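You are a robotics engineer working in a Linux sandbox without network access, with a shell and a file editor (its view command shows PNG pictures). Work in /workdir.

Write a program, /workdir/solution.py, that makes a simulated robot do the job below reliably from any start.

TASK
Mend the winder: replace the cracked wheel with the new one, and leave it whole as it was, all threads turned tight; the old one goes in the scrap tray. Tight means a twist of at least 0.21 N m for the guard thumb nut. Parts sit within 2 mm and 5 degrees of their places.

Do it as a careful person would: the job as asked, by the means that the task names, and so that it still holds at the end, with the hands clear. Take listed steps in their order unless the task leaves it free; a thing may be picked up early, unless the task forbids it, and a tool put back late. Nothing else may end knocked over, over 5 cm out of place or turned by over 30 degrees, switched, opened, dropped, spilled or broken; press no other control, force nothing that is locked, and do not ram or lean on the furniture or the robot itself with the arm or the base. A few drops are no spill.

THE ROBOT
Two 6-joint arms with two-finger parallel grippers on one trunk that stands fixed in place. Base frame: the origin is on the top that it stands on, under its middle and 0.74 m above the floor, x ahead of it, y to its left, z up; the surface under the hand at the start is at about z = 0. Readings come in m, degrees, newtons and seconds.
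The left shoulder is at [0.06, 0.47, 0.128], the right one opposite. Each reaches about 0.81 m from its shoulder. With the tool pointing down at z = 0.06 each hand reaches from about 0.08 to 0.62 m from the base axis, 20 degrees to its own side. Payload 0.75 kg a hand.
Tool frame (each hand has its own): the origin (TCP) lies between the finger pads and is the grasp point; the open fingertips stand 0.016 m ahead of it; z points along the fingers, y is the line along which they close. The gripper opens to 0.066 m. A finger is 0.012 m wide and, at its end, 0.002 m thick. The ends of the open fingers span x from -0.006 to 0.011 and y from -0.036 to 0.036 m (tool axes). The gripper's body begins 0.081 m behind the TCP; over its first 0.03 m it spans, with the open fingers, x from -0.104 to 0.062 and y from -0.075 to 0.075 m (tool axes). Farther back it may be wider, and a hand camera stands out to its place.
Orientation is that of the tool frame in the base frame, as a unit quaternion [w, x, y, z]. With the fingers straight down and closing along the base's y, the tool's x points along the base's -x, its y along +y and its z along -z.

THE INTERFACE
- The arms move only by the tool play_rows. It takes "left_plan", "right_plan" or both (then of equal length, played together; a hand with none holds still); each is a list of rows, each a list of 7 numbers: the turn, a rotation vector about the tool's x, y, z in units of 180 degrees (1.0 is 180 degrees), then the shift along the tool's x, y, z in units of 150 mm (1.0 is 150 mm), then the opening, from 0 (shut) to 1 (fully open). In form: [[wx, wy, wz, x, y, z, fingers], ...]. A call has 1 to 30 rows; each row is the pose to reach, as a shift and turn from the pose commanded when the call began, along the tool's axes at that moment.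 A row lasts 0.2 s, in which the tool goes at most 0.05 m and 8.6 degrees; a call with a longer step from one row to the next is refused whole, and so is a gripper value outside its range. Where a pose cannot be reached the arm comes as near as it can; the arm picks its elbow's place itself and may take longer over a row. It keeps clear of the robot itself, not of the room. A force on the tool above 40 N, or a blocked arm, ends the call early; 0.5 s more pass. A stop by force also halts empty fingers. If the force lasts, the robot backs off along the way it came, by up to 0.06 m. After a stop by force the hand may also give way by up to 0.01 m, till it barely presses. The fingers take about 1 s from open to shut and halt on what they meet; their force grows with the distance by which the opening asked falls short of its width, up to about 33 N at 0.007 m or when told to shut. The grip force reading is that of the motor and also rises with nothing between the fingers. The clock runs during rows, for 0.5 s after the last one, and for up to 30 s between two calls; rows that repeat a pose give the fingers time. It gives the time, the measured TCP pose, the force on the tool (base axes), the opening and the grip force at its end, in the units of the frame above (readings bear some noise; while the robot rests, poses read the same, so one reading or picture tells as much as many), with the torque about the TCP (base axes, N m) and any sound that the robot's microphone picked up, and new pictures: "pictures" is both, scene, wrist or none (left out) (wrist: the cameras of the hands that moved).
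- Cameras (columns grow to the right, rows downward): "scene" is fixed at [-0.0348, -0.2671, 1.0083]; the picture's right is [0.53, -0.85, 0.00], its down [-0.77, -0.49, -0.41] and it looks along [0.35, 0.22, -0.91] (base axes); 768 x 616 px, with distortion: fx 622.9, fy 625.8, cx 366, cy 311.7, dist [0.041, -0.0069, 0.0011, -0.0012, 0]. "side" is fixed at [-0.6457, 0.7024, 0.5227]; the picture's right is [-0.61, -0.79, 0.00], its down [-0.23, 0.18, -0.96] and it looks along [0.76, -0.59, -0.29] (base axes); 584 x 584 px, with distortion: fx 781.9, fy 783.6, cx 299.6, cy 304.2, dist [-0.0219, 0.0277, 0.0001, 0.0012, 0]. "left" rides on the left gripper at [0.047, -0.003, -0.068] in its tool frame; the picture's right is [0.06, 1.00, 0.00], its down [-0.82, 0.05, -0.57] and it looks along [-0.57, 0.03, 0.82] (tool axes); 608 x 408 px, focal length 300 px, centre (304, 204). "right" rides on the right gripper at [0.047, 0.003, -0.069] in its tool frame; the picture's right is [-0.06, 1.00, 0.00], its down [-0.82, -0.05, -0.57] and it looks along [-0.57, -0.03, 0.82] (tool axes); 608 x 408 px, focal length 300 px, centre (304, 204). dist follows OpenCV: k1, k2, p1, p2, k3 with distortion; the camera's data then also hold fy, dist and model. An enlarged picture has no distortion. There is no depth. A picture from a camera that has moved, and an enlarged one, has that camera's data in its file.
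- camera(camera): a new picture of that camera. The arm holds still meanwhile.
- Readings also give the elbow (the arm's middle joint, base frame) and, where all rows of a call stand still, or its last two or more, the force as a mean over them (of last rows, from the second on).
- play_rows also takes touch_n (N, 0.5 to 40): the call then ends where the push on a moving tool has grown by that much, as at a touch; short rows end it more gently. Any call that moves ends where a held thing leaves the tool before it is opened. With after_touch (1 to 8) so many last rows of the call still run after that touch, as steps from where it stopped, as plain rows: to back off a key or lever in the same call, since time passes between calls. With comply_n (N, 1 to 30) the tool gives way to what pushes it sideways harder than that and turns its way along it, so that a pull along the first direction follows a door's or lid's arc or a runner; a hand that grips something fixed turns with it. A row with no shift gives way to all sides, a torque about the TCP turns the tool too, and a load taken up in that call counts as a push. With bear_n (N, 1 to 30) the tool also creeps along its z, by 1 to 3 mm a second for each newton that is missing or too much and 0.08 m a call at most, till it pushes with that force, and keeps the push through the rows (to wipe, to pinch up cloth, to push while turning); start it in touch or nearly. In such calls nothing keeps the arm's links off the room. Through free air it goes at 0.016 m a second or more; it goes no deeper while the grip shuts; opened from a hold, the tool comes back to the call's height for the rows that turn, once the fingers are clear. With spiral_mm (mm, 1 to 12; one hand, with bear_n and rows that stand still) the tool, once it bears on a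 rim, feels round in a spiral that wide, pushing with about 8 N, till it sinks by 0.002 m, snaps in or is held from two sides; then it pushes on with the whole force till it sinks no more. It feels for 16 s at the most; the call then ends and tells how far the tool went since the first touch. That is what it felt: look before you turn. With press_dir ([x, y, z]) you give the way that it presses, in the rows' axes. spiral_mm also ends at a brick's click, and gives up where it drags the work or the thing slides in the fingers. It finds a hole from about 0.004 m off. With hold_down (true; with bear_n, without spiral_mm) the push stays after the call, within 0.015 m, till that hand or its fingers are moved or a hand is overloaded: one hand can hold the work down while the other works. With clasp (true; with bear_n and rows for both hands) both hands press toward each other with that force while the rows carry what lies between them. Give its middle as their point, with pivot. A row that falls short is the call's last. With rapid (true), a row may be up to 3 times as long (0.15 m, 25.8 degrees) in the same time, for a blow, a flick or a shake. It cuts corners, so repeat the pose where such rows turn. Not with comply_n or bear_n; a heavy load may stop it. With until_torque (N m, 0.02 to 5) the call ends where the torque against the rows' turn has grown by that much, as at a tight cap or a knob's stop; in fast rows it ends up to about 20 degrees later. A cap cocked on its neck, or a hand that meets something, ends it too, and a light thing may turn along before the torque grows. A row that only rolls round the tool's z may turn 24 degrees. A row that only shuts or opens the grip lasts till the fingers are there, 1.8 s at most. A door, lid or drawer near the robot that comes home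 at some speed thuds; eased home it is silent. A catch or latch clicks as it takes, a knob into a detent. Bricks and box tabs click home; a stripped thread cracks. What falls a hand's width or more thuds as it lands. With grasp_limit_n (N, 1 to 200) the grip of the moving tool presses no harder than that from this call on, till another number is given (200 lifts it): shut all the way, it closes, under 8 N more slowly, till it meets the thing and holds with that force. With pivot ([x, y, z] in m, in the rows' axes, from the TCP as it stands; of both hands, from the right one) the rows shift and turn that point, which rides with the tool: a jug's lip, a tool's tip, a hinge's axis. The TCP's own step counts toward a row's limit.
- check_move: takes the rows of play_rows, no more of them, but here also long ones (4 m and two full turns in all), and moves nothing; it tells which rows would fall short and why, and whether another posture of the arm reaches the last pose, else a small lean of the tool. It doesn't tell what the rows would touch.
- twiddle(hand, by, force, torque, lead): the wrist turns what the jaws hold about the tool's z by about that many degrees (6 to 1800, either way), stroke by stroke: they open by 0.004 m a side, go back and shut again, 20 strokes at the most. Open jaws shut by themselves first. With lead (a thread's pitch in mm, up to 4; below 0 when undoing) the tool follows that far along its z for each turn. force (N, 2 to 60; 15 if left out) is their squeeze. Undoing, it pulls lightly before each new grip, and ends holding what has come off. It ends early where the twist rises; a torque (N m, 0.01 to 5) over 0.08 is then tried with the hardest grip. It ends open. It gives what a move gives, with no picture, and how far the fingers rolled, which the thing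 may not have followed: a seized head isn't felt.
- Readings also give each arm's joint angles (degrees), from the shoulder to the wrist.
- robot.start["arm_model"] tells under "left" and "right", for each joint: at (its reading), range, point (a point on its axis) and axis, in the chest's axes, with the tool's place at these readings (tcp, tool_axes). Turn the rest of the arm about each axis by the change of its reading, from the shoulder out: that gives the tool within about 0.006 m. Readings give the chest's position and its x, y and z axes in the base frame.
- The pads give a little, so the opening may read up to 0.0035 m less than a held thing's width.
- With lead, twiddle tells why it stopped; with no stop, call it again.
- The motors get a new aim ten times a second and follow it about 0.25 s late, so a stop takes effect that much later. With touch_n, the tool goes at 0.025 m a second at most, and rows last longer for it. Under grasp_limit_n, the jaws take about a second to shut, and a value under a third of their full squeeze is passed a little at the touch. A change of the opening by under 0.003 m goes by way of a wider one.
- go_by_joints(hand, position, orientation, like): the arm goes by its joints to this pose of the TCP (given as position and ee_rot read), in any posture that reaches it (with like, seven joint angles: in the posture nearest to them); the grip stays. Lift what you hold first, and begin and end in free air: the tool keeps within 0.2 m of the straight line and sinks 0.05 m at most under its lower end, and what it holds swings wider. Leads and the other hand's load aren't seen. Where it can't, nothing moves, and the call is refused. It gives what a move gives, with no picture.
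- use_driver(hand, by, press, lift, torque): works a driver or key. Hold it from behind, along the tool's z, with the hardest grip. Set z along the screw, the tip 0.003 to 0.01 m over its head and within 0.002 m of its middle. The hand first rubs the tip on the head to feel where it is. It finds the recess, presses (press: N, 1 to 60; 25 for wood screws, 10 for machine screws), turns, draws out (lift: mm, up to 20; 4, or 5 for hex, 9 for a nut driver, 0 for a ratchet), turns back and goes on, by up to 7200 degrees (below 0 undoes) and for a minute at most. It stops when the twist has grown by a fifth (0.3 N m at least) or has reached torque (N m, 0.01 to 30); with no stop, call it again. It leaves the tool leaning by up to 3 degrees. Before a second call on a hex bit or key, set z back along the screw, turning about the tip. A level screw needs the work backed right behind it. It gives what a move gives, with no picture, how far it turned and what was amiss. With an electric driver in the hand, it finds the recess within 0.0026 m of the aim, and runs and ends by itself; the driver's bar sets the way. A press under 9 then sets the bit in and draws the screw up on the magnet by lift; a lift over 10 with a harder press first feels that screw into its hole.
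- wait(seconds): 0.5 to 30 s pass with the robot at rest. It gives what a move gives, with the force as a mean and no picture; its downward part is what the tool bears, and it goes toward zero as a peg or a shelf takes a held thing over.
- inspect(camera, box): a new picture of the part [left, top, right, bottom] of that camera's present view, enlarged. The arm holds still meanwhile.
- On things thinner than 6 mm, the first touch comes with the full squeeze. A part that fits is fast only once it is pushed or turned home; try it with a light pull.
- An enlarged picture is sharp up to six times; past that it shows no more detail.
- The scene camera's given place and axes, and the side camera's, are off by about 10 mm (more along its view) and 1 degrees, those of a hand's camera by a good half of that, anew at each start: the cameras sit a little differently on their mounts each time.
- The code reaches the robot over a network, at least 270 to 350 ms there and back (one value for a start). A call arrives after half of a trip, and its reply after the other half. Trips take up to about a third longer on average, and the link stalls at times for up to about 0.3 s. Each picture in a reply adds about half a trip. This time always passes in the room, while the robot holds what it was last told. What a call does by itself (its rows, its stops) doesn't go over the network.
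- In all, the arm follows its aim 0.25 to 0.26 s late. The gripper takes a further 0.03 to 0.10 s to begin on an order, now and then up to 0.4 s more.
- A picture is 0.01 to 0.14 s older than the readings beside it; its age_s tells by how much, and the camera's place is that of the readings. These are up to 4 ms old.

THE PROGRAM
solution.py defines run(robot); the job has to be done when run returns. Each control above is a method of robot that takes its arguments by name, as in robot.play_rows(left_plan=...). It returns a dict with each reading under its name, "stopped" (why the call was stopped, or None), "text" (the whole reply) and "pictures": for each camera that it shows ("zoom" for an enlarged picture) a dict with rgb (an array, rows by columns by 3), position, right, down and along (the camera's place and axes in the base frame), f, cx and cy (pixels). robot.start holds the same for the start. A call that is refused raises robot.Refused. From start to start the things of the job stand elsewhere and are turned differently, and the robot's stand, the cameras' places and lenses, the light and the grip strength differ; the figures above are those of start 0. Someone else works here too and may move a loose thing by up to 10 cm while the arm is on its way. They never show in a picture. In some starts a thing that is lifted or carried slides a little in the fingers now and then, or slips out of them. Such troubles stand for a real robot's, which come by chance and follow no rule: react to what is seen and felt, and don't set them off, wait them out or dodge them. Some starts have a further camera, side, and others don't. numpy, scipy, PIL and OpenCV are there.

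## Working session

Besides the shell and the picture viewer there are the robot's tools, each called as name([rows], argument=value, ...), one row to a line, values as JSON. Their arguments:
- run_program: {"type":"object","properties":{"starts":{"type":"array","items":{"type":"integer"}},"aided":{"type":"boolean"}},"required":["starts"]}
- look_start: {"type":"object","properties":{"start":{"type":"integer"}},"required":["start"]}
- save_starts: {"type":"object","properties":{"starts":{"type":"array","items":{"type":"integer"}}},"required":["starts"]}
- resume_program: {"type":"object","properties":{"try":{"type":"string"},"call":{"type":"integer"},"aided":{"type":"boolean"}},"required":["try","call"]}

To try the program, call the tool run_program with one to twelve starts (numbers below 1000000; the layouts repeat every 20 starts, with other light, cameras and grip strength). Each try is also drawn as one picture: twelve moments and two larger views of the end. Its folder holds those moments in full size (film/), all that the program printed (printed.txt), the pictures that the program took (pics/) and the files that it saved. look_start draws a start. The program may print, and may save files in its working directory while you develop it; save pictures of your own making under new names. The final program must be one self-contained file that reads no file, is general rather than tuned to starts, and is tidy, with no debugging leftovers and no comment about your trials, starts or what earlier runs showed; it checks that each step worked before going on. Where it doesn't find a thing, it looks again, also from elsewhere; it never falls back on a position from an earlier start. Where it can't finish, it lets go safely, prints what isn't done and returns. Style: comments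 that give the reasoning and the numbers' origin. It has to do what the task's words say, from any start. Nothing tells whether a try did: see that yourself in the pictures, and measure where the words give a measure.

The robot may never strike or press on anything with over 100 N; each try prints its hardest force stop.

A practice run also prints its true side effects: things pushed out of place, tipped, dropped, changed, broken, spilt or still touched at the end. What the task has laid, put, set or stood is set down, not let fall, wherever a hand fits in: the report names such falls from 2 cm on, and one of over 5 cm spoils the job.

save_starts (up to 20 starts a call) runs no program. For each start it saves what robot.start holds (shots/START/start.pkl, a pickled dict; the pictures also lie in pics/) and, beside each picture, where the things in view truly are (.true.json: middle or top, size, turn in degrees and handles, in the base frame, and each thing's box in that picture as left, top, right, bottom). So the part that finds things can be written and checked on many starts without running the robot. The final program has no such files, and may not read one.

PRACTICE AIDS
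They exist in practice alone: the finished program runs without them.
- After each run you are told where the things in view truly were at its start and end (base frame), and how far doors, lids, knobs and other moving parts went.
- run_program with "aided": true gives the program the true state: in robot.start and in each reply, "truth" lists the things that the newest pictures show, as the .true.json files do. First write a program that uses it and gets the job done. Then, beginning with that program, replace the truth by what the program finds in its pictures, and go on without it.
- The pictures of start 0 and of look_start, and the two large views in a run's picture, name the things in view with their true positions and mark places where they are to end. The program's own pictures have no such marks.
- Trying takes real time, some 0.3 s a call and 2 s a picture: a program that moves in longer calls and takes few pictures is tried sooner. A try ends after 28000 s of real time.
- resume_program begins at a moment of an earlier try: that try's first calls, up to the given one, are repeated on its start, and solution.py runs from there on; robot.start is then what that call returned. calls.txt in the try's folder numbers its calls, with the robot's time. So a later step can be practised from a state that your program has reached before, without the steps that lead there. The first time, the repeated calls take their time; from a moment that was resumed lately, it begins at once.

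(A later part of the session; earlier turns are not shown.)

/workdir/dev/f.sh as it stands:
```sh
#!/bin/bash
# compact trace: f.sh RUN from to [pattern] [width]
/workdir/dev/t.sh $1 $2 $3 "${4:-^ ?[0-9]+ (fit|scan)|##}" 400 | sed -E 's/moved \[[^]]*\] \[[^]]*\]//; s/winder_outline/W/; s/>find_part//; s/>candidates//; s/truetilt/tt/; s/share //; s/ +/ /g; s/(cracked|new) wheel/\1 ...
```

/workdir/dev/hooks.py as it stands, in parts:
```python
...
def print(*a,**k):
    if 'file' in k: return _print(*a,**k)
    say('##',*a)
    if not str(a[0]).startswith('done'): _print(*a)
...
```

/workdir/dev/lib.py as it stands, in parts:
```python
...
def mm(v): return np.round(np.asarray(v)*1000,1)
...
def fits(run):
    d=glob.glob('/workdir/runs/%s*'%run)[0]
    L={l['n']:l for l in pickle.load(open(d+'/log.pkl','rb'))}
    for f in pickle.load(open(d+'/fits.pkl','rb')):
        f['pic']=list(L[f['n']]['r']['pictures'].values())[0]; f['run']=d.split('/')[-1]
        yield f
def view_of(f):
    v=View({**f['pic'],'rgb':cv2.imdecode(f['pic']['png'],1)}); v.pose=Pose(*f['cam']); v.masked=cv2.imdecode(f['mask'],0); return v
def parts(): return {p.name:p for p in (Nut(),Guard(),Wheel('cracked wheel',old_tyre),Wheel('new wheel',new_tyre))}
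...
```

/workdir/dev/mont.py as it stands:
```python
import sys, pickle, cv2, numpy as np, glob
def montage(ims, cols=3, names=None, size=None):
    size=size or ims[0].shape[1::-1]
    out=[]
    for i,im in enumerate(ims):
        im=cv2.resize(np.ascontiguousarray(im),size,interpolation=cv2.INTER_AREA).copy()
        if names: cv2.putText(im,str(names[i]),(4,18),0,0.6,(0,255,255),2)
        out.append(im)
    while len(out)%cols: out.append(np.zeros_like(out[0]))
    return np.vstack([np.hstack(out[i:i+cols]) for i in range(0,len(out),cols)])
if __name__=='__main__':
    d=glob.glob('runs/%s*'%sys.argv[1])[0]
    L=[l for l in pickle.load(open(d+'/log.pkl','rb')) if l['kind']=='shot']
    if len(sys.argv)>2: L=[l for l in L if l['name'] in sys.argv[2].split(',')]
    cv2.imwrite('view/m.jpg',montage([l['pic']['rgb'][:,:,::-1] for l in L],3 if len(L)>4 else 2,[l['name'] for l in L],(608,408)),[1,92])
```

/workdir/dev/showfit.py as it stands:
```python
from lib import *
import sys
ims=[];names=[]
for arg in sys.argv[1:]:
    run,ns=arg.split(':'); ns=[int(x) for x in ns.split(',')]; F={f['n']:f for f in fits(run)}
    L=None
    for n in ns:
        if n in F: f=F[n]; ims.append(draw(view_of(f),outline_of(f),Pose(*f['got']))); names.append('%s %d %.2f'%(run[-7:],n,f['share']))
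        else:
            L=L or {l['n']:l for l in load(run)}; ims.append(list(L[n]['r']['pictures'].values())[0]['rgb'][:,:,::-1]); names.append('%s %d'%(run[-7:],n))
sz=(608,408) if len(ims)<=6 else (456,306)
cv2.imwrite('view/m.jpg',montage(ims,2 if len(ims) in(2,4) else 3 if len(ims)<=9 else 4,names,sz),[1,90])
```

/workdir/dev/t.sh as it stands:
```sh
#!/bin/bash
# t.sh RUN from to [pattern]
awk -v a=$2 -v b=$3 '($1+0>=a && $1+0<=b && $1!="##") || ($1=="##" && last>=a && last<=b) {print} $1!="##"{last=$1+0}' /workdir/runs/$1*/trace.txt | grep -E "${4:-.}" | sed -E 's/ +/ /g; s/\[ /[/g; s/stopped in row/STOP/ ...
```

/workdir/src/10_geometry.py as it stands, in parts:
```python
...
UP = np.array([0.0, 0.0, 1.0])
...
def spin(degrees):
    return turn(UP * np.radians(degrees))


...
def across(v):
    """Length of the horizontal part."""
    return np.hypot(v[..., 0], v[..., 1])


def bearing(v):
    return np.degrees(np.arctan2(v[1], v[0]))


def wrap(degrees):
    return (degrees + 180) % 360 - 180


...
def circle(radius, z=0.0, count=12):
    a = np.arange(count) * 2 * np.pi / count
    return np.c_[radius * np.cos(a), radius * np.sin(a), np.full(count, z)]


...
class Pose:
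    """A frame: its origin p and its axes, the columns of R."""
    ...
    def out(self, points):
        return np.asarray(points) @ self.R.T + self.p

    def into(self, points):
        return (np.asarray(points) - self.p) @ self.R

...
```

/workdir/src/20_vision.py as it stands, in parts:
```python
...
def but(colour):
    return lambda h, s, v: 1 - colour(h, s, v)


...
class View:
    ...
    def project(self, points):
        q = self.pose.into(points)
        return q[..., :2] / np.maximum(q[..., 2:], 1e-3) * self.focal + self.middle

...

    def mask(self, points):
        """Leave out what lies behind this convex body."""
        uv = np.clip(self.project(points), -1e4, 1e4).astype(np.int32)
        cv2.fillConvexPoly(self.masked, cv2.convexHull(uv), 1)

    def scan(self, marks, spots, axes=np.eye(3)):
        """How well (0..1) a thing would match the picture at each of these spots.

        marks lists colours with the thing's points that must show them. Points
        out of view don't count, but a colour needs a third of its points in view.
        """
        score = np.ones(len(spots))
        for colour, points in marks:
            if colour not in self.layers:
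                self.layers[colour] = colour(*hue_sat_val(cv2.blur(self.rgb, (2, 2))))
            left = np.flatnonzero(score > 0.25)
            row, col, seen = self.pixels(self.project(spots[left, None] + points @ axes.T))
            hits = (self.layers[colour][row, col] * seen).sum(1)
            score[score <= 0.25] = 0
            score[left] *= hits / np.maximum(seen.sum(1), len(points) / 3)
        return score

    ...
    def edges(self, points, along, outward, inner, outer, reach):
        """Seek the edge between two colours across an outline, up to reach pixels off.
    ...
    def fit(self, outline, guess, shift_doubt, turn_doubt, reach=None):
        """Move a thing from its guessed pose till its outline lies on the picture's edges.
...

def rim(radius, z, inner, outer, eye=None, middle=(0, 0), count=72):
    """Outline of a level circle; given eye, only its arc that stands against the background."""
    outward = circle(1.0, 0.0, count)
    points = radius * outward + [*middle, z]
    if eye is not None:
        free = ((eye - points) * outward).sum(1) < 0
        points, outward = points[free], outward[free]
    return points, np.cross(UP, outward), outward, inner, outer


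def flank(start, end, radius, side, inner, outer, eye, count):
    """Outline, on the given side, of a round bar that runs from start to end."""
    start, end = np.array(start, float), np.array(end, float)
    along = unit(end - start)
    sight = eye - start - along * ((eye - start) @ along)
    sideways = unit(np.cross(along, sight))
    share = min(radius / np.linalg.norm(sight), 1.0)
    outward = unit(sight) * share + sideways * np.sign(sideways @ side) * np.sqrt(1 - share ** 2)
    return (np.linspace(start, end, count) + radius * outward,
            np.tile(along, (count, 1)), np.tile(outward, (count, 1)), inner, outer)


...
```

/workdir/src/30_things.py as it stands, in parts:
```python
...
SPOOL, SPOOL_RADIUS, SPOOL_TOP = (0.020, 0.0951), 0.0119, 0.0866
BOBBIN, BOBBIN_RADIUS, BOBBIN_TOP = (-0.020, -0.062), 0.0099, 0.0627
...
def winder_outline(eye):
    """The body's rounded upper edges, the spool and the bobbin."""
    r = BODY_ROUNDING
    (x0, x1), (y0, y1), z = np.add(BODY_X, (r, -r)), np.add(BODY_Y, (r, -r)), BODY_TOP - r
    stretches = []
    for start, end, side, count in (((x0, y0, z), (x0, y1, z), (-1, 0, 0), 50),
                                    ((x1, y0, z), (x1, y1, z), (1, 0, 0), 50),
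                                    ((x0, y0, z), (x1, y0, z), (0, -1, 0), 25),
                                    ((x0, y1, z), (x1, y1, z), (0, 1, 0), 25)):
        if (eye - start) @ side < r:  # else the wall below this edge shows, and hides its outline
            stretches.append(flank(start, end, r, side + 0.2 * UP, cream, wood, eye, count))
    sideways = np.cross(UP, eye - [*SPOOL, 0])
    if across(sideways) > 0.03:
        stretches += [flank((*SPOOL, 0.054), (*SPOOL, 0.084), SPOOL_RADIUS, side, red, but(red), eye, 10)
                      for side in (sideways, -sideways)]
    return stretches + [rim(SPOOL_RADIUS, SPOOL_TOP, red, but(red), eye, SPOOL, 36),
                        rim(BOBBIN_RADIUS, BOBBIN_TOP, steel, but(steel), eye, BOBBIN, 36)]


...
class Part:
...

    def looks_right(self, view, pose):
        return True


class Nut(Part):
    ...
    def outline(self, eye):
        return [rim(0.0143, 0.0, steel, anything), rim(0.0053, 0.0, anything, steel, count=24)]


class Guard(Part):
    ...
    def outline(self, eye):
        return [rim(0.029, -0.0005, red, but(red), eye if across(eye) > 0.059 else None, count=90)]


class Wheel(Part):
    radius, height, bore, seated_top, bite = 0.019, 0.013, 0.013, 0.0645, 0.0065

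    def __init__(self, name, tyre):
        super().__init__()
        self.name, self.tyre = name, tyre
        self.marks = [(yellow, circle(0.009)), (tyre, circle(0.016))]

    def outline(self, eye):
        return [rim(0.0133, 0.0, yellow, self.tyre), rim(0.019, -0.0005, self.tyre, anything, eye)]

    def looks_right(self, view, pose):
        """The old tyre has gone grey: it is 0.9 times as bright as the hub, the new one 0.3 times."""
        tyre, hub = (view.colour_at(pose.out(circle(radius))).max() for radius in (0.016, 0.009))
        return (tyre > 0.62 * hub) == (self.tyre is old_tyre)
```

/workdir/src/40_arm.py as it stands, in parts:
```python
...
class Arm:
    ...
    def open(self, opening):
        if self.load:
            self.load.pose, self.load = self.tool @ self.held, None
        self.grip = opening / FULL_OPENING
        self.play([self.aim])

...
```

```bash
cd /workdir && sed -i 's/\^ ?\[0-9\]+ (fit|scan)/^ *[0-9]+ +(fit|scan)/' dev/f.sh; dev/f.sh 016_start4 60 101; echo;  dev/f.sh 016_start1 165 250 | grep -v scan; echo; dev/f.sh 016_start5 62 92 . 
```

```text
 70 scan see [0.99, 0.65, 0.54]
 71 fit set_aside>see nut 0.00 at [100. -22.7 15. ] tilt 0.0 ERR [2. -1.7 -0.5] tt 0
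 72 fit set_aside>see nut 0.00 at [88. 21.3 15. ] tilt 0.0 ERR [-10. 42.3 -0.5] tt 0
 73 fit set_aside>see nut 0.00 at [88. 63.3 15. ] tilt 0.0 ERR [-10. 84.3 -0.5] tt 0
 81 fit take_over>get_bearings>calibrate <lambda> 0.95 
 82 scan take_over>get_bearings [0.71, 0.34]
 82 fit pick>take_over>get_bearings W 0.77 
 86 scan see [0.93, 0.73, 0.69]
 87 fit pick>see nut 0.00 at [94. -22.7 15. ] tilt 0.0 ERR [-4. -1.7 -0.5] tt 0
 88 fit pick>see nut 0.13 at [3.2 39.8 63.2] tilt 0.1 ERR [-94.8 60.8 47.7] tt 0
 89 fit pick>see nut 0.00 at [84. 17.3 15. ] tilt 0.0 ERR [-14. 38.3 -0.5] tt 0
 90 scan find [0.88, 0.8, 0.73]
 91 fit search>find nut 0.36 at [101.7 281.6 15.1] tilt 0.2 ERR [3.7 302.6 -0.4] tt 0
 92 fit search>find nut 0.11 at [145.6 -1.1 13.2] tilt 0.1 ERR [47.6 19.9 -2.3] tt 0
 93 fit search>find nut 0.30 at [129.7 65.2 17.1] tilt 0.1 ERR [31.7 86.2 1.6] tt 0
 96 scan find [0.88, 0.78, 0.76]
 97 fit search>find nut 0.36 at [101.6 281.7 15.1] tilt 0.2 ERR [3.6 302.7 -0.4] tt 0
 98 fit search>find nut 0.32 at [211.5 -426.1 12.7] tilt 0.3 ERR [113.5 -405.1 -2.8] tt 0
 99 fit search>find nut 0.24 at [-3.3 -95.4 14.9] tilt 0.4 ERR [-101.3 -74.4 -0.6] tt 0
## stopped, as the nut can't be found. Not done: set the nut aside; take off the guard; put the cracked in the tray; fit the new wheel; fit the guard; screw the nut on ti

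 166 fit take_over>get_bearings>calibrate <lambda> 0.80 
 167 fit pick>take_over>get_bearings W 0.63 
 171 fit pick>see new 0.69 at [118.8 264.6 13.3] tilt 2.3 ERR [-0.2 0.6 -0.2] tt 0
 183 fit close_in>see new 0.64 at [119.3 265.3 13.6] tilt 2.2 ERR [0.3 1.3 0.1] tt 0
 188 fit close_in>see new 0.70 at [119.5 266. 13.1] tilt 1.4 ERR [0.5 2. -0.4] tt 0
 191 fit fit_on>slip_on>measure_load new 0.75 at [114.9 269.1 39.6] tilt 3.2 ERR [0.9 2.1 -1.9] tt 2 held [-1.8 0.4 6.3]
 193 fit fit_on>slip_on>sight W 0.83 
 194 fit fit_on>slip_on>measure_load new 0.75 at [0.2 1.7 124.1] tilt 0.5 ERR [2.2 0.7 -2.4] tt 3 held [-1.9 0.3 6.4]
 197 fit fit_on>slip_on>sight W 0.76 
 198 fit fit_on>slip_on>measure_load new 0.75 at [-0.7 0.3 111.4] tilt 0.5 ERR [2.3 1.3 -2.1] tt 4 held [-1.9 0.3 6.4]
 206 fit fit_on>slip_on>measure_load new 0.77 at [1.8 1.9 131.1] tilt 2.1 ERR [1.8 1.9 -4.4] tt 6 held [-2.1 0.3 7.7]
 208 fit fit_on>slip_on>sight W 0.91 
 209 fit fit_on>slip_on>measure_load new 0.75 at [2.7 -0.9 126.6] tilt 0.2 ERR [1.7 1.1 -2.9] tt 3 held [-2.1 0.3 7.5]
 211 fit fit_on>slip_on>sight W 0.82 
 212 fit fit_on>slip_on>measure_load new 0.72 at [0.6 0.3 112.5] tilt 1.0 ERR [1.6 1.3 -2. ] tt 3 held [-2.1 0.3 7.5]
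 223 fit fit_on>slip_on>measure_load new 0.73 at [1.3 0. 132.4] tilt 1.2 ERR [1.3 1. -3.1] tt 3 held [-2.1 0.2 7.5]
 225 fit fit_on>slip_on>sight W 0.94 
 226 fit fit_on>slip_on>measure_load new 0.76 at [2.2 1.2 125.9] tilt 0.4 ERR [2.2 1.2 -2.6] tt 3 held [-2.1 0.2 7.5]
 229 fit fit_on>slip_on>sight W 0.82 
 230 fit fit_on>slip_on>measure_load new 0.76 at [-0.5 0.3 112.4] tilt 0.5 ERR [1.5 1.3 -2.1] tt 3 held [-2.1 0.2 7.5]
 239 fit fit_on>slip_on>measure_load new 0.76 at [-0.7 -0.4 134.1] tilt 0.6 ERR [1.3 0.6 -2.4] tt 4 held [-2.1 0.2 7.5]
 241 fit fit_on>slip_on>sight W 0.91 
 242 fit fit_on>slip_on>measure_load new 0.74 at [1.4 0.5 130.1] tilt 0.5 ERR [2.4 0.5 -2.4] tt 3 held [-2.1 0.2 7.5]
 245 fit fit_on>slip_on>sight W 0.84 
 246 fit fit_on>slip_on>measure_load new 0.73 at [0.4 -1.3 118.3] tilt 0.1 ERR [2.4 0.7 -2.2] tt 3 held [-2.1 0.2 7.5]

 62 l 123 unscrew>shift 6 p -0.6 1.3 114.2 lag 0 0 3 F 0.0 0.3 -4.2 M -0.02 o 28.4 
 63 l 124 unscrew>rise>go 1 p -1.0 2.4 128.1 lag 0 -1 13 F -1.9 2.6 -3.0 M 0.04 o 28.4 
## done: unscrew the nut
 64 fit set_aside>put_down>measure_load nut 0.95 at [-1.1 3.2 120.8] tilt 0.6 ERR [-0.1 1.2 -0.7] tt 1 held [-0.7 0. 7.3]
 65 l 132 put_down>travel>go 30 p -32.9 2.0 124.8 lag 0 -1 7 F 4.3 -9.7 -0.1 M 0.02 o 28.4 
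 66 l 139 put_down>travel>go 30 p -70.3 0.5 97.9 lag -2 0 9 F 3.3 -8.1 -0.3 M 0.01 o 28.4 
 67 l 144 put_down>travel>go 24 p -97.4 -0.9 61.5 lag -2 0 8 F 0.5 -0.6 1.8 M 0.03 o 28.4 
 68 l 146 put_down>lower>nudge 2 p -99.0 -0.3 55.7 lag -2 1 -4 F -0.6 -1.8 2.7 M 0.01 o 19.6 
## the nut slipped out of the fingers
 69 l 148 bring>open 1 p -99.2 -0.1 54.0 lag -2 2 -4 F -0.7 2.1 -0.4 M -0.05 o 65.5 
 70 l 149 bring>rise>go 3 p -98.8 1.8 72.7 lag -2 1 -3 F 0.8 -1.1 -4.2 M -0.01 o 65.5 
 71 l 150 bring>pick>open 1 p -99.0 1.6 73.4 lag 0 -2 11 F 0.4 -1.0 -4.2 M -0.04 o 65.5 
 72 l 152 pick>travel>go 5 p -97.6 1.2 93.4 lag 0 -2 11 F 0.3 -0.9 -3.5 M -0.01 o 65.5 
 73 scan see [1.0, 0.7, 0.6]
 74 fit pick>see nut 1.00 at [-98.4 -1.8 13.3] tilt 0.4 ERR [-0.4 0.2 -2.2] tt 0
 75 l 154 bring>pick>open 1 p -97.5 0.7 94.4 lag -2 -2 10 F 1.6 -1.9 -3.1 M 0.0 o 45.5 
 76 l 155 close_in>centre>nudge 1 p -97.6 -1.8 96.3 lag -2 -1 10 F 3.2 -8.5 -0.2 M 0.03 o 45.5 
 77 l 157 close_in>lower>nudge 2 p -99.3 -2.6 93.8 lag -3 -1 8 F 2.8 -6.1 0.6 M -0.01 o 45.5 
 78 l 158 close_in>lower>nudge 2 p -99.2 -2.3 89.9 lag -2 0 4 F 1.4 -5.0 0.1 M 0.03 o 45.5 
 79 l 159 close_in>lower>nudge 2 p -99.1 -2.0 89.4 lag -1 0 2 F -0.7 2.0 0.3 M -0.01 o 45.5 
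 80 l 160 close_in>lower>nudge 2 p -98.2 -0.8 83.4 lag -1 1 -4 F -0.3 1.8 1.4 M 0.0 o 45.5 
 81 l 162 close_in>lower>nudge 2 p -97.5 -3.4 78.7 lag -1 0 -4 F -0.1 -0.6 1.4 M -0.03 o 45.5 
 82 l 163 close_in>lower>nudge 2 p -98.2 -1.8 70.7 lag -2 1 -5 F 0.7 -0.9 0.8 M 0.02 o 45.5 
 83 l 164 close_in>lower>nudge 2 p -98.5 -2.1 66.5 lag -2 1 -3 F -0.1 -1.0 2.5 M 0.01 o 45.5 
 84 l 165 close_in>lower>nudge 2 p -98.6 -2.3 60.7 lag -2 2 -5 F -0.6 -1.4 2.0 M -0.01 o 45.5 
 85 l 167 close_in>lower>nudge 2 p -98.9 -1.3 55.1 lag -2 2 -5 F 0.3 -1.2 2.3 M -0.04 o 45.5 
 86 l 168 close_in>lower>nudge 2 p -99.1 -0.6 45.2 lag -1 2 -5 F -1.3 4.6 -1.1 M 0.0 o 45.5 
 87 l 169 close_in>lower>nudge 2 p -97.9 -2.3 41.9 lag -1 1 -1 F 0.7 -0.9 1.6 M 0.03 o 45.5 
 88 l 170 close_in>lower>nudge 1 p -97.7 -2.5 37.9 lag -1 1 -4 F 0.6 -0.5 2.4 M 0.0 o 45.5 
 89 scan see [0.94, 0.64, 0.53]
 90 fit close_in>see nut 0.99 at [-98.6 -1.5 14.3] tilt 0.4 ERR [-0.6 0.5 -1.2] tt 0
 91 l 173 close_in>lower>nudge 2 p -97.9 -1.5 31.0 lag -2 2 -5 F 0.1 -0.2 1.8 M 0.03 o 45.5 
 92 l 174 close_in>lower>nudge 2 p -98.0 -1.3 24.9 lag -2 2 -4 F 0.5 -0.2 2.3 M 0.0 o 45.5 
```

```bash
cd /workdir && python3 dev/showfit.py 016_start4:71,87 016_start1:191,198 016_start0:137,227
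```

```text
(no output)
```

View /workdir/view/m.jpg

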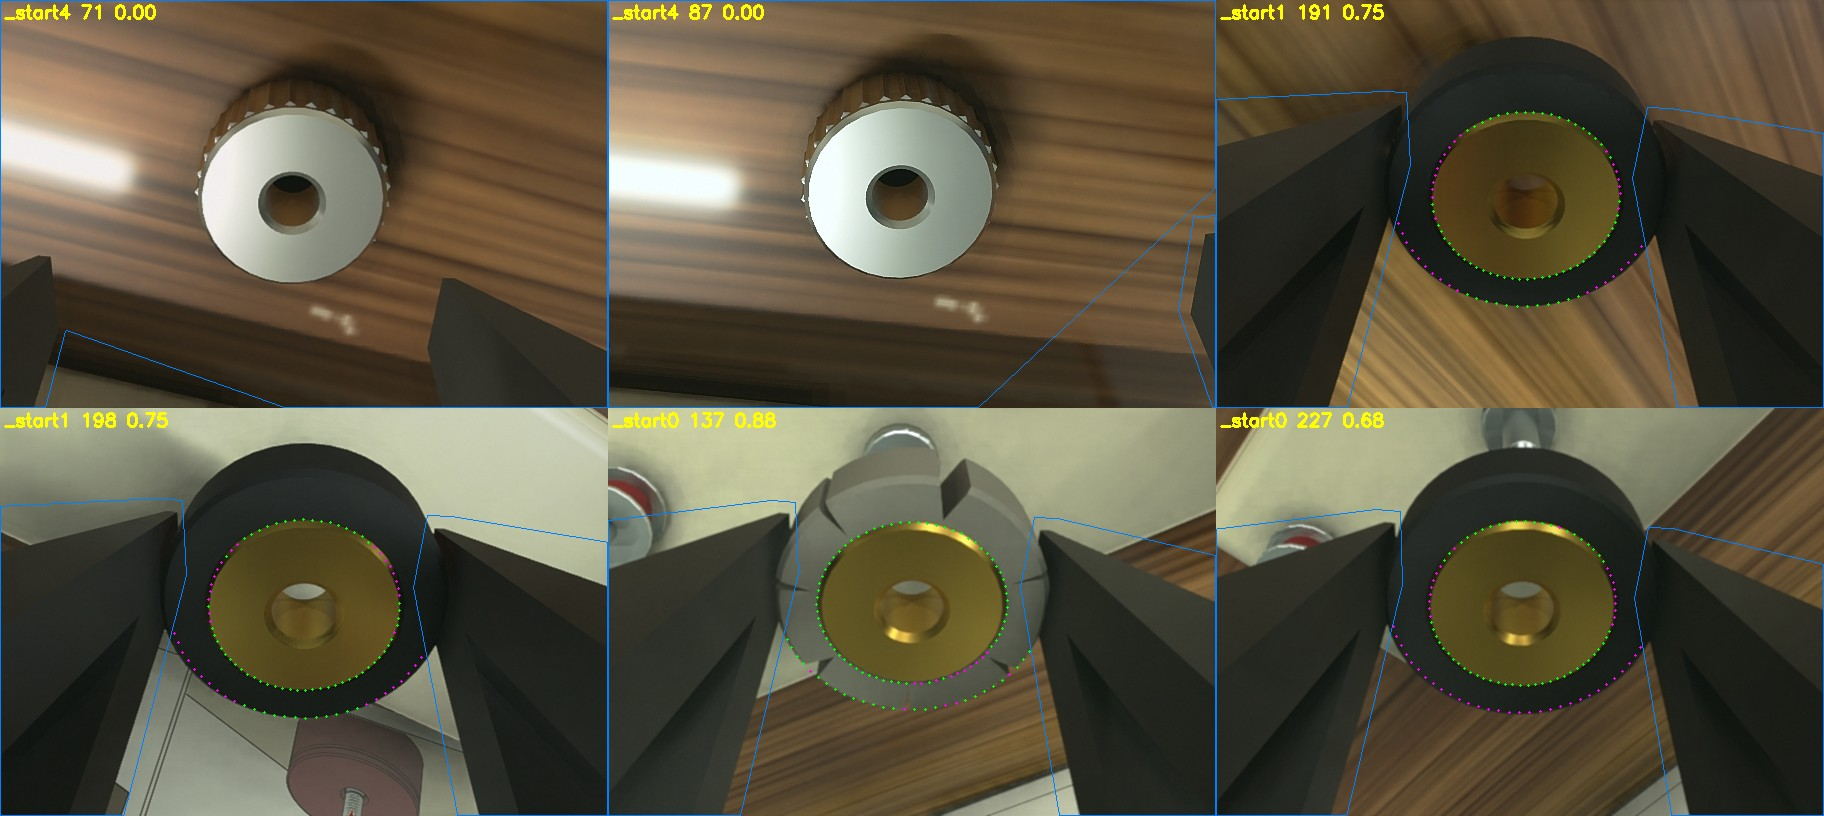

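```bash
cd /workdir && cat > dev/ed.py <<'EOF'
def sub(p,a,b,n=1):
    p='/workdir/'+p; s=open(p).read(); assert a in s,(p,a); assert n==0 or s.count(a)==n,(s.count(a),a); open(p,'w').write(s.replace(a,b))
def between(p,a,b,new):
    p='/workdir/'+p; s=open(p).read(); i=s.index(a); j=s.index(b,i) if b else len(s); open(p,'w').write(s[:i]+new+s[j:])
EOF
python3 - <<'EOF'
import sys; sys.path.insert(0,'dev')
from ed import *
between('src/20_vision.py','    def mask(self, points):','    def scan(','''    def mask(self, points):
        """Leave out what lies behind this convex body, which is cut off just before the lens."""
        ahead = self.pose.into(points)[:, 2] - 0.01
        front, back = ahead > 0, ahead <= 0
        share = ahead[front, None, None] / (ahead[front, None, None] - ahead[back, None])
        cuts = points[front, None] + share * (points[back] - points[front, None])
        if front.any():
            uv = self.project(np.vstack([points[front], cuts.reshape(-1, 3)]))
            cv2.fillPoly(self.masked, [cv2.convexHull(uv.astype(np.int32))], 1)

''')
between('src/20_vision.py','def rim(','def flank(','''def rim(radius, z, inner, outer, eye=None, arc=(0, 180), middle=(0, 0), count=72):
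    """Outline of a level circle; given eye, only its stretch within so many degrees of the eye's side."""
    outward = circle(1.0, 0.0, count)
    if eye is not None:
        off = abs(wrap(np.arange(count) * 360 / count - bearing(eye - [*middle, 0])))
        outward = outward[(off >= arc[0]) & (off <= arc[1])]
    return radius * outward + [*middle, z], np.cross(UP, outward), outward, inner, outer


def far_side(radius, eye, middle=(0, 0)):
    """The arc of a cylinder's top edge that stands against the background."""
    return np.degrees(np.arccos(min(radius / across(eye - [*middle, 0]), 1))), 180


''')
sub('src/30_things.py','''[rim(SPOOL_RADIUS, SPOOL_TOP, red, but(red), eye, SPOOL, 36),
                        rim(BOBBIN_RADIUS, BOBBIN_TOP, steel, but(steel), eye, BOBBIN, 36)]''','''[rim(radius, top, colour, but(colour), eye, far_side(radius, eye, middle), middle, 36)
                        for middle, radius, top, colour in ((SPOOL, SPOOL_RADIUS, SPOOL_TOP, red),
                                                            (BOBBIN, BOBBIN_RADIUS, BOBBIN_TOP, steel))]''')
sub('src/30_things.py',"rim(0.029, -0.0005, red, but(red), eye if across(eye) > 0.059 else None, count=90)","rim(0.029, -0.0005, red, but(red), eye, far_side(0.029, eye) if across(eye) > 0.059 else (0, 180), count=90)")
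sub('src/30_things.py',"return [rim(0.0133, 0.0, yellow, self.tyre), rim(0.019, -0.0005, self.tyre, anything, eye)]","""near = far_side(0.019, eye)[0]
        return [rim(0.0127, 0.0, yellow, self.tyre, eye, (70, 180)), rim(0.0133, 0.0, yellow, self.tyre, eye, (0, 40)),
                rim(0.019, -0.0008, self.tyre, anything, eye, (near + 10, 180)),
                rim(0.019, -0.0122, self.tyre, anything, eye, (0, near - 10))]""")
EOF
cat > dev/calib.py <<'EOF'
# calib.py KIND runs...: refit logged hand-camera fits, report bias vs truth and residuals by stretch and angle
from lib import *
import sys,collections
P=parts(); kind=sys.argv[1]; part=P[kind]
def runs(pats): return sorted(d.split('/')[-2] for p in pats for d in glob.glob('/workdir/runs/%s*/fits.pkl'%p))
E=collections.defaultdict(list); RES=collections.defaultdict(list); bad=[]
for run in runs(sys.argv[2:]):
    seen=set()
    for f in fits(run):
        if f['kind']!=kind or not f['truth'] or not f['tool'] or f['n'] in seen: continue
        inhand=f['where'].endswith('measure_load'); T=Pose(*f['tool']) if inhand else Pose()
        eye=T.out(f['cam'][0]); true=f['truth'][0]+f['W'][0]
        if np.linalg.norm(T.out(f['guess'][0])-true)>.008 or eye[2]>.5: continue
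        seen.add(f['n']); v=view_of(f)
        pose,share=v.fit(part.outline,Pose(*f['guess']),f['sd'],f['td'])
        W=T@pose; err=spin(-bearing(eye-true))@(W.p-true)
        place='hand' if inhand else 'spindle' if across(f['truth'][0])<.003 else 'bench'
        if across(f['truth'][0])>.02 and inhand: place='hand far'
        E[place].append([*mm(err),share,np.degrees(np.arctan2(across(eye-true),(eye-true)[2]))])
        if share<.6 or np.linalg.norm(err)>.003: bad.append('%s:%d %.2f %s'%(run,f['n'],share,mm(err)))
        e=pose.into(v.pose.p)
        for k,(p,t,n,a,b) in enumerate(part.outline(e)):
            if not len(p): continue
            ed,nn,sn,fd=v.edges(pose.out(p),t@pose.R.T,n@pose.R.T,a,b,6); uv=v.project(pose.out(p))
            gain=((v.project(pose.out(p+1e-4*n))-uv)*nn).sum(1)/.1; r=((ed-uv)*nn).sum(1)/gain
            for pp,rr,s_,f_ in zip(p,r,sn,fd):
                if s_: RES[(place=='bench',k,int(abs(wrap(bearing(pp)-bearing(e)))//30.01))].append(rr if f_ else np.nan)
for k,e in E.items(): e=np.array(e); print(k,len(e),'mean toward,side,z,share,view',e.mean(0).round(2),'sd',e.std(0).round(2))
for b in (False,True):
  for k in range(6):
    row=['%d:%+.2f~%.2f(%d%%)'%(a*30,np.nanmedian(r),np.nanmedian(abs(r-np.nanmedian(r))),100*np.isfinite(r).mean()) for a in range(6) for r in [np.array(RES.get((b,k,a),[]))] if len(r)]
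    if row: print('bench' if b else 'other',k,*row)
print(bad[:12],len(bad))
EOF
python3 dev/calib.py 'new wheel' 016 2>&1 | grep -v Warn; python3 dev/calib.py 'cracked wheel' 016;  python3 dev/calib.py 'thumb nut' 016;  python3 dev/calib.py 'guard' 016
```

```text
bench 10 mean toward,side,z,share,view [ 0.45  0.07  2.    0.95 24.15] sd [0.78 0.61 0.56 0.03 4.43]
hand far 3 mean toward,side,z,share,view [ 0.13  0.03  1.1   0.92 29.48] sd [1.04 0.17 0.64 0.03 1.7 ]
hand 34 mean toward,side,z,share,view [-0.22 -0.    1.07  0.95 28.72] sd [0.76 0.45 0.57 0.02 2.24]
spindle 10 mean toward,side,z,share,view [ 0.95 -0.    1.62  0.86 22.28] sd [0.17 0.17 0.39 0.01 5.2 ]
other 0 60:-0.13~0.06(63%) 90:-0.09~0.04(91%) 120:-0.04~0.04(100%) 150:+0.01~0.03(82%)
other 1 0:-0.00~0.01(100%) 30:-0.04~0.03(100%)
other 2 60:+0.10~0.07(100%) 90:+0.09~0.03(96%) 120:+0.03~0.03(99%) 150:-0.01~0.02(96%)
other 3 0:-0.01~0.02(100%) 30:+0.08~0.03(100%)
bench 0 60:+0.27~0.31(87%) 90:-0.16~0.06(93%) 120:-0.12~0.07(100%) 150:-0.11~0.07(100%)
bench 1 0:-0.01~0.02(100%) 30:-0.04~0.05(100%)
bench 2 60:+0.13~0.04(100%) 90:+0.08~0.05(100%) 120:+0.03~0.03(100%) 150:+0.01~0.03(100%)
bench 3 0:-0.02~0.02(100%) 30:+0.04~0.03(100%)
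['016_start0:205 0.90 [1.7 0.6 2.6]'] 1
spindle 9 mean toward,side,z,share,view [ 0.77 -0.08  1.83  0.68 25.71] sd [0.19 0.15 0.3  0.06 4.96]
hand 2 mean toward,side,z,share,view [ 0.05  0.4   1.2   0.78 29.51] sd [0.25 0.2  0.3  0.03 1.02]
bench 11 mean toward,side,z,share,view [ 0.84 -1.47  1.63  0.64 25.23] sd [1.27 0.86 1.07 0.05 5.13]
hand far 3 mean toward,side,z,share,view [ 2.23 -2.2   0.57  0.69 35.55] sd [0.4  0.43 1.61 0.11 0.95]
other 0 60:+0.46~0.08(89%) 90:+0.39~0.08(94%) 120:+0.34~0.08(98%) 150:+0.03~0.06(48%)
other 1 0:+0.02~0.03(100%) 30:-0.00~0.02(100%)
other 2 60:+0.09~0.06(100%) 90:+0.03~0.03(94%) 120:-0.04~0.06(94%) 150:-0.06~0.08(87%)
other 3 0:-0.05~0.03(95%) 30:+0.03~0.03(97%)
bench 0 60:+0.42~0.07(100%) 90:+0.31~0.08(100%) 120:+0.12~0.09(100%) 150:+0.04~0.06(100%)
bench 1 0:+0.02~0.03(100%) 30:-0.03~0.05(100%)
bench 2 60:-0.04~0.06(93%) 90:-0.14~0.10(98%) 120:-0.35~0.35(87%) 150:-0.67~0.12(88%)
bench 3 0:-0.00~0.02(76%) 30:-0.01~0.07(63%)
['016_start0:162 0.68 [ 0.4 -1.6  2.8]', '016_start0:189 0.81 [ 2.  -2.8 -1.7]', '016_start1:148 0.54 [ 2.8 -1.8  1.9]', '016_start1:159 0.63 [ 3.6 -1.4  2.6]', '016_start5:151 0.55 [ 0.9 -0.4  2.1]', '016_start5:195 0.64 [ 0.5 -1.1  3.5]', '016_start5:205 0.56 [-0.4 -1.6  1.7]', '016_start5:217 0.73 [ 1.9 -2.   1.5]', '016_start5:230 0.56 [ 2.8 -3.   1.1]'] 9
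hand 8 mean toward,side,z,share,view [-0.24  0.24  0.04  0.96 32.29] sd [0.43 0.44 0.5  0.03 2.97]
bench 17 mean toward,side,z,share,view [-0.55  0.24 -0.44  0.86 23.36] sd [1.09 0.78 1.12 0.31 5.09]
hand far 4 mean toward,side,z,share,view [-0.48  0.1   0.2   0.97 29.6 ] sd [0.5  0.27 0.8  0.03 1.32]
other 0 0:+0.00~0.02(96%) 30:-0.01~0.02(98%) 60:+nan~nan(0%) 90:-0.00~0.03(98%) 120:+0.00~0.03(99%) 150:-0.01~0.03(100%)
other 1 0:+0.16~0.05(100%) 30:+0.15~0.02(100%) 60:+0.12~0.03(97%) 90:+0.08~0.05(100%) 120:+0.07~0.06(100%) 150:+0.04~0.05(100%)
bench 0 0:-0.00~0.01(100%) 30:-0.00~0.02(98%) 60:-0.00~0.02(100%) 90:-0.00~0.02(100%) 120:-0.00~0.01(100%) 150:-0.01~0.02(100%)
bench 1 0:+0.11~0.04(100%) 30:+0.08~0.06(100%) 60:+0.11~0.04(100%) 90:+0.12~0.02(100%) 120:+0.13~0.02(100%) 150:+0.12~0.02(100%)
['016_start4:71 0.00 [ 1.5 -2.2 -0.5]', '016_start4:87 0.00 [-4.2 -1.  -0.5]'] 2
spindle 11 mean toward,side,z,share,view [-0.04 -0.05  0.02  0.95 25.54] sd [0.31 0.16 0.33 0.06 5.02]
hand 7 mean toward,side,z,share,view [-0.39 -0.21 -0.23  0.79 31.7 ] sd [0.25 0.32 0.6  0.09 2.19]
bench 9 mean toward,side,z,share,view [-0.51 -0.07 -0.96  0.9  24.13] sd [0.56 0.93 0.89 0.06 4.93]
hand far 2 mean toward,side,z,share,view [-1.4  -0.2  -1.    0.95 30.81] sd [0.7  0.7  0.4  0.02 0.58]
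other 0 0:-0.00~0.02(97%) 30:+0.01~0.03(99%) 60:-0.00~0.02(96%) 90:-0.01~0.04(88%) 120:-0.02~0.07(85%) 150:+0.02~0.04(98%)
bench 0 0:-0.01~0.03(99%) 30:+0.02~0.04(99%) 60:-0.01~0.05(100%) 90:-0.02~0.09(100%) 120:-0.01~0.09(99%) 150:-0.00~0.16(100%)
['016_start5:146 0.96 [-1.   0.6 -2.8]'] 1/workdir/dev/calib.py:31: RuntimeWarning: All-NaN slice encountered
  row=['%d:%+.2f~%.2f(%d%%)'%(a*30,np.nanmedian(r),np.nanmedian(abs(r-np.nanmedian(r))),100*np.isfinite(r).mean()) for a in range(6) for r in [np.array(RES.get((b,k,a),[]))] if len(r)]
```

```bash
cd /workdir && python3 - <<'EOF'
import sys; sys.path.insert(0,'dev')
from ed import *
between('src/30_things.py','        near = far_side(0.019','    def looks_right(self, view, pose):\n        """The old','''        """The hub's chamfer is lit on the near side; elsewhere it is as dark as a new tyre."""
        near = far_side(self.radius, eye)[0]
        return [rim(0.0134, 0.0, yellow, self.tyre, eye, (0, 40)),
                rim(0.0128 if self.tyre is new_tyre else 0.0133, 0.0, yellow, self.tyre, eye, (80, 180)),
                rim(self.radius, -0.001, self.tyre, anything, eye, (near + 10, 180)),
                rim(self.radius, -0.012, self.tyre, anything, eye, (0, near - 10))]

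''')
sub('src/30_things.py',"= 0.019, 0.013, 0.013","= 0.0195, 0.013, 0.013")
sub('src/30_things.py',"rim(0.0053, 0.0, anything, steel","rim(0.0054, 0.0, anything, steel")
EOF
python3 dev/calib.py 'new wheel' 016 2>&1 | grep -v Warn; python3 dev/calib.py 'cracked wheel' 016
```

```text
bench 10 mean toward,side,z,share,view [-0.35  0.08 -0.06  0.97 24.15] sd [0.75 0.59 0.71 0.02 4.43]
hand far 3 mean toward,side,z,share,view [-0.5   0.03 -0.13  0.97 29.48] sd [0.99 0.17 0.68 0.02 1.7 ]
hand 34 mean toward,side,z,share,view [-0.87  0.01 -0.13  0.96 28.72] sd [0.74 0.46 0.56 0.02 2.24]
spindle 10 mean toward,side,z,share,view [ 0.17  0.08 -0.67  0.86 22.28] sd [0.18 0.21 0.43 0.02 5.2 ]
other 0 0:+0.01~0.01(100%) 30:-0.00~0.02(100%)
other 1 60:-0.04~0.02(67%) 90:+0.02~0.03(89%) 120:+0.04~0.02(100%) 150:+0.06~0.03(82%)
other 2 60:+0.04~0.02(100%) 90:+0.00~0.02(99%) 120:-0.08~0.06(99%) 150:-0.18~0.06(96%)
other 3 0:-0.02~0.02(100%) 30:+0.04~0.02(100%)
bench 0 0:+0.01~0.01(100%) 30:-0.02~0.03(100%)
bench 1 60:-0.02~0.06(90%) 90:-0.01~0.02(95%) 120:+0.01~0.02(100%) 150:+0.02~0.02(100%)
bench 2 60:+0.04~0.02(100%) 90:+0.03~0.02(100%) 120:-0.01~0.02(100%) 150:-0.05~0.05(100%)
bench 3 0:-0.03~0.02(100%) 30:+0.01~0.02(100%)
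[] 0
spindle 9 mean toward,side,z,share,view [-0.08 -0.1  -0.29  0.84 25.71] sd [0.21 0.12 0.24 0.03 4.96]
hand 2 mean toward,side,z,share,view [-0.7   0.35 -0.25  0.89 29.51] sd [0.3  0.15 0.25 0.02 1.02]
bench 11 mean toward,side,z,share,view [-0.08 -1.45 -0.9   0.79 25.23] sd [1.27 0.85 1.2  0.05 5.13]
hand far 3 mean toward,side,z,share,view [ 1.33 -2.2  -1.07  0.79 35.55] sd [0.29 0.43 1.37 0.15 0.95]
other 0 0:+0.02~0.04(100%) 30:+0.02~0.02(100%)
other 1 60:+0.13~0.07(89%) 90:+0.09~0.07(94%) 120:+0.04~0.06(97%) 150:-0.08~0.14(49%)
other 2 60:+0.00~0.03(100%) 90:+0.01~0.03(94%) 120:-0.05~0.07(94%) 150:-0.09~0.11(86%)
other 3 0:-0.05~0.03(95%) 30:+0.01~0.02(97%)
bench 0 0:+0.01~0.02(100%) 30:+0.01~0.02(100%)
bench 1 60:+0.12~0.06(100%) 90:+0.10~0.04(100%) 120:+0.03~0.06(100%) 150:-0.01~0.07(99%)
bench 2 60:-0.00~0.04(94%) 90:-0.03~0.05(98%) 120:-0.31~0.18(88%) 150:-0.38~0.07(87%)
bench 3 0:-0.04~0.03(76%) 30:-0.02~0.06(62%)
['016_start0:189 0.90 [ 1.3 -2.8 -3. ]', '016_start0:200 0.73 [ 0.7 -2.4 -3.8]', '016_start1:148 0.58 [ 1.7 -1.8 -0.2]', '016_start1:159 0.72 [ 2.5 -1.4 -0.9]', '016_start5:230 0.83 [ 2.2 -2.8 -0.3]'] 5
```

```bash
cd /workdir && sed -i 's/rim(self.radius, -0.001, /rim(self.radius, -0.0012, /' src/30_things.py; dev/f.sh 016_start0 318 376 'twist|sink|shift|sight' 150; python3 dev/showfit.py 016_start0:185,313,317,186
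```

```text
 321 l 482 slip_on>sink>shift 9 p 0.3 -0.2 98.6 lag -1 4 -4 F 0.3 0.2 -0.5 M -0.01 o 28.1 STOP 7 the force on the tool changed by as much as was asked
 324 l 488 screw_on>grip_nut>twist 13 p 0.6 1.8 99.9 lag -1 2 -1 F -2.8 2.6 -1.4 M -0.04 o 42.3 
 328 l 493 bring>screw_on>shift 1 p -0.0 0.7 93.3 lag -3 3 5 F 2.9 -6.3 2.3 M 0.02 o 28.4 
 329 l 497 bring>screw_on>twist 14 p -0.2 0.4 92.3 lag -3 3 2 F 3.9 -7.0 0.5 M 0.03 o 28.2 
 331 l 502 screw_on>grip_nut>twist 14 p -0.1 1.7 92.3 lag -2 3 2 F 1.8 -0.8 -1.6 M 0.01 o 42.3 
 335 l 509 bring>screw_on>twist 14 p 1.0 -0.6 100.7 lag -2 1 2 F 0.4 1.0 -0.2 M 0.03 o 28.3 
 337 l 514 screw_on>grip_nut>twist 14 p 0.4 -0.5 101.1 lag -3 1 2 F -1.4 2.3 -1.2 M 0.0 o 42.4 
 342 l 522 bring>screw_on>twist 14 p 0.2 0.1 97.8 lag -4 3 -2 F 3.3 -4.6 3.0 M 0.02 o 29.0 
 344 l 527 screw_on>grip_nut>twist 14 p -0.9 1.2 96.9 lag -4 2 -2 F 0.3 -1.2 0.1 M -0.03 o 41.7 
 347 l 533 bring>screw_on>twist 14 p -0.1 0.1 96.2 lag -3 2 -1 F 0.9 -0.1 1.4 M 0.04 o 28.6 
 349 l 538 screw_on>grip_nut>twist 14 p -0.2 0.2 96.0 lag -3 2 -1 F 0.5 -0.1 0.3 M 0.0 o 42.3 
 351 l 544 bring>screw_on>twist 14 p -0.1 0.1 95.1 lag -3 2 -1 F -2.8 4.0 -0.8 M 0.04 o 28.4 
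 353 l 549 screw_on>grip_nut>twist 14 p -0.1 0.0 95.0 lag -3 2 -1 F -0.9 0.7 1.2 M -0.01 o 41.8 
 355 l 554 bring>screw_on>twist 14 p 0.1 0.1 94.1 lag -3 2 -1 F 1.7 -0.5 1.6 M 0.02 o 28.9 
 357 l 558 screw_on>grip_nut>twist 14 p 0.3 -0.3 93.6 lag -3 2 -1 F 2.1 -2.0 1.3 M 0.02 o 42.1 
 359 l 563 bring>screw_on>twist 14 p 0.5 -0.1 92.8 lag -3 2 -1 F 0.6 -1.2 0.7 M 0.2 o 28.7 
 361 l 568 screw_on>grip_nut>twist 14 p -0.0 0.7 91.7 lag -4 2 -1 F -1.3 1.7 0.6 M -0.01 o 42.0 
 363 l 571 bring>screw_on>twist 14 p -0.2 -1.0 91.8 lag -3 2 0 F 3.1 -3.5 0.1 M -0.44 o 28.8 STOP 2 the torque grew by the amount asked; 
 365 l 574 screw_on>tighten>twist 5 p -0.4 0.0 91.9 lag 0 0 0 F -0.5 0.6 -0.2 M 0.01 o 42.6 
 366 l 576 screw_on>tighten>twist 4 p -0.6 0.4 91.9 lag 0 -1 0 F -0.4 0.5 -0.4 M 0.0 o 42.6 
 367 l 578 screw_on>tighten>twist 4 p -0.5 0.4 91.9 lag 0 -1 0 F 0.3 0.1 0.7 M -0.04 o 42.6 
 368 fit screw_on>tighten>sight W 0.93 
 370 l 580 tighten>grip_nut>twist 1 p -0.9 0.7 92.2 lag 0 -1 0 F -0.5 2.0 -1.0 M -0.01 o 42.6 
 374 l 585 screw_on>tighten>twist 4 p 0.3 0.1 94.2 lag 1 -3 -2 F -4.4 6.1 -1.0 M 0.23 o 28.2 
 375 l 587 screw_on>tighten>twist 4 p -0.2 0.3 94.2 lag 1 -3 -2 F -4.7 6.2 1.0 M 0.56 o 28.4 
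```

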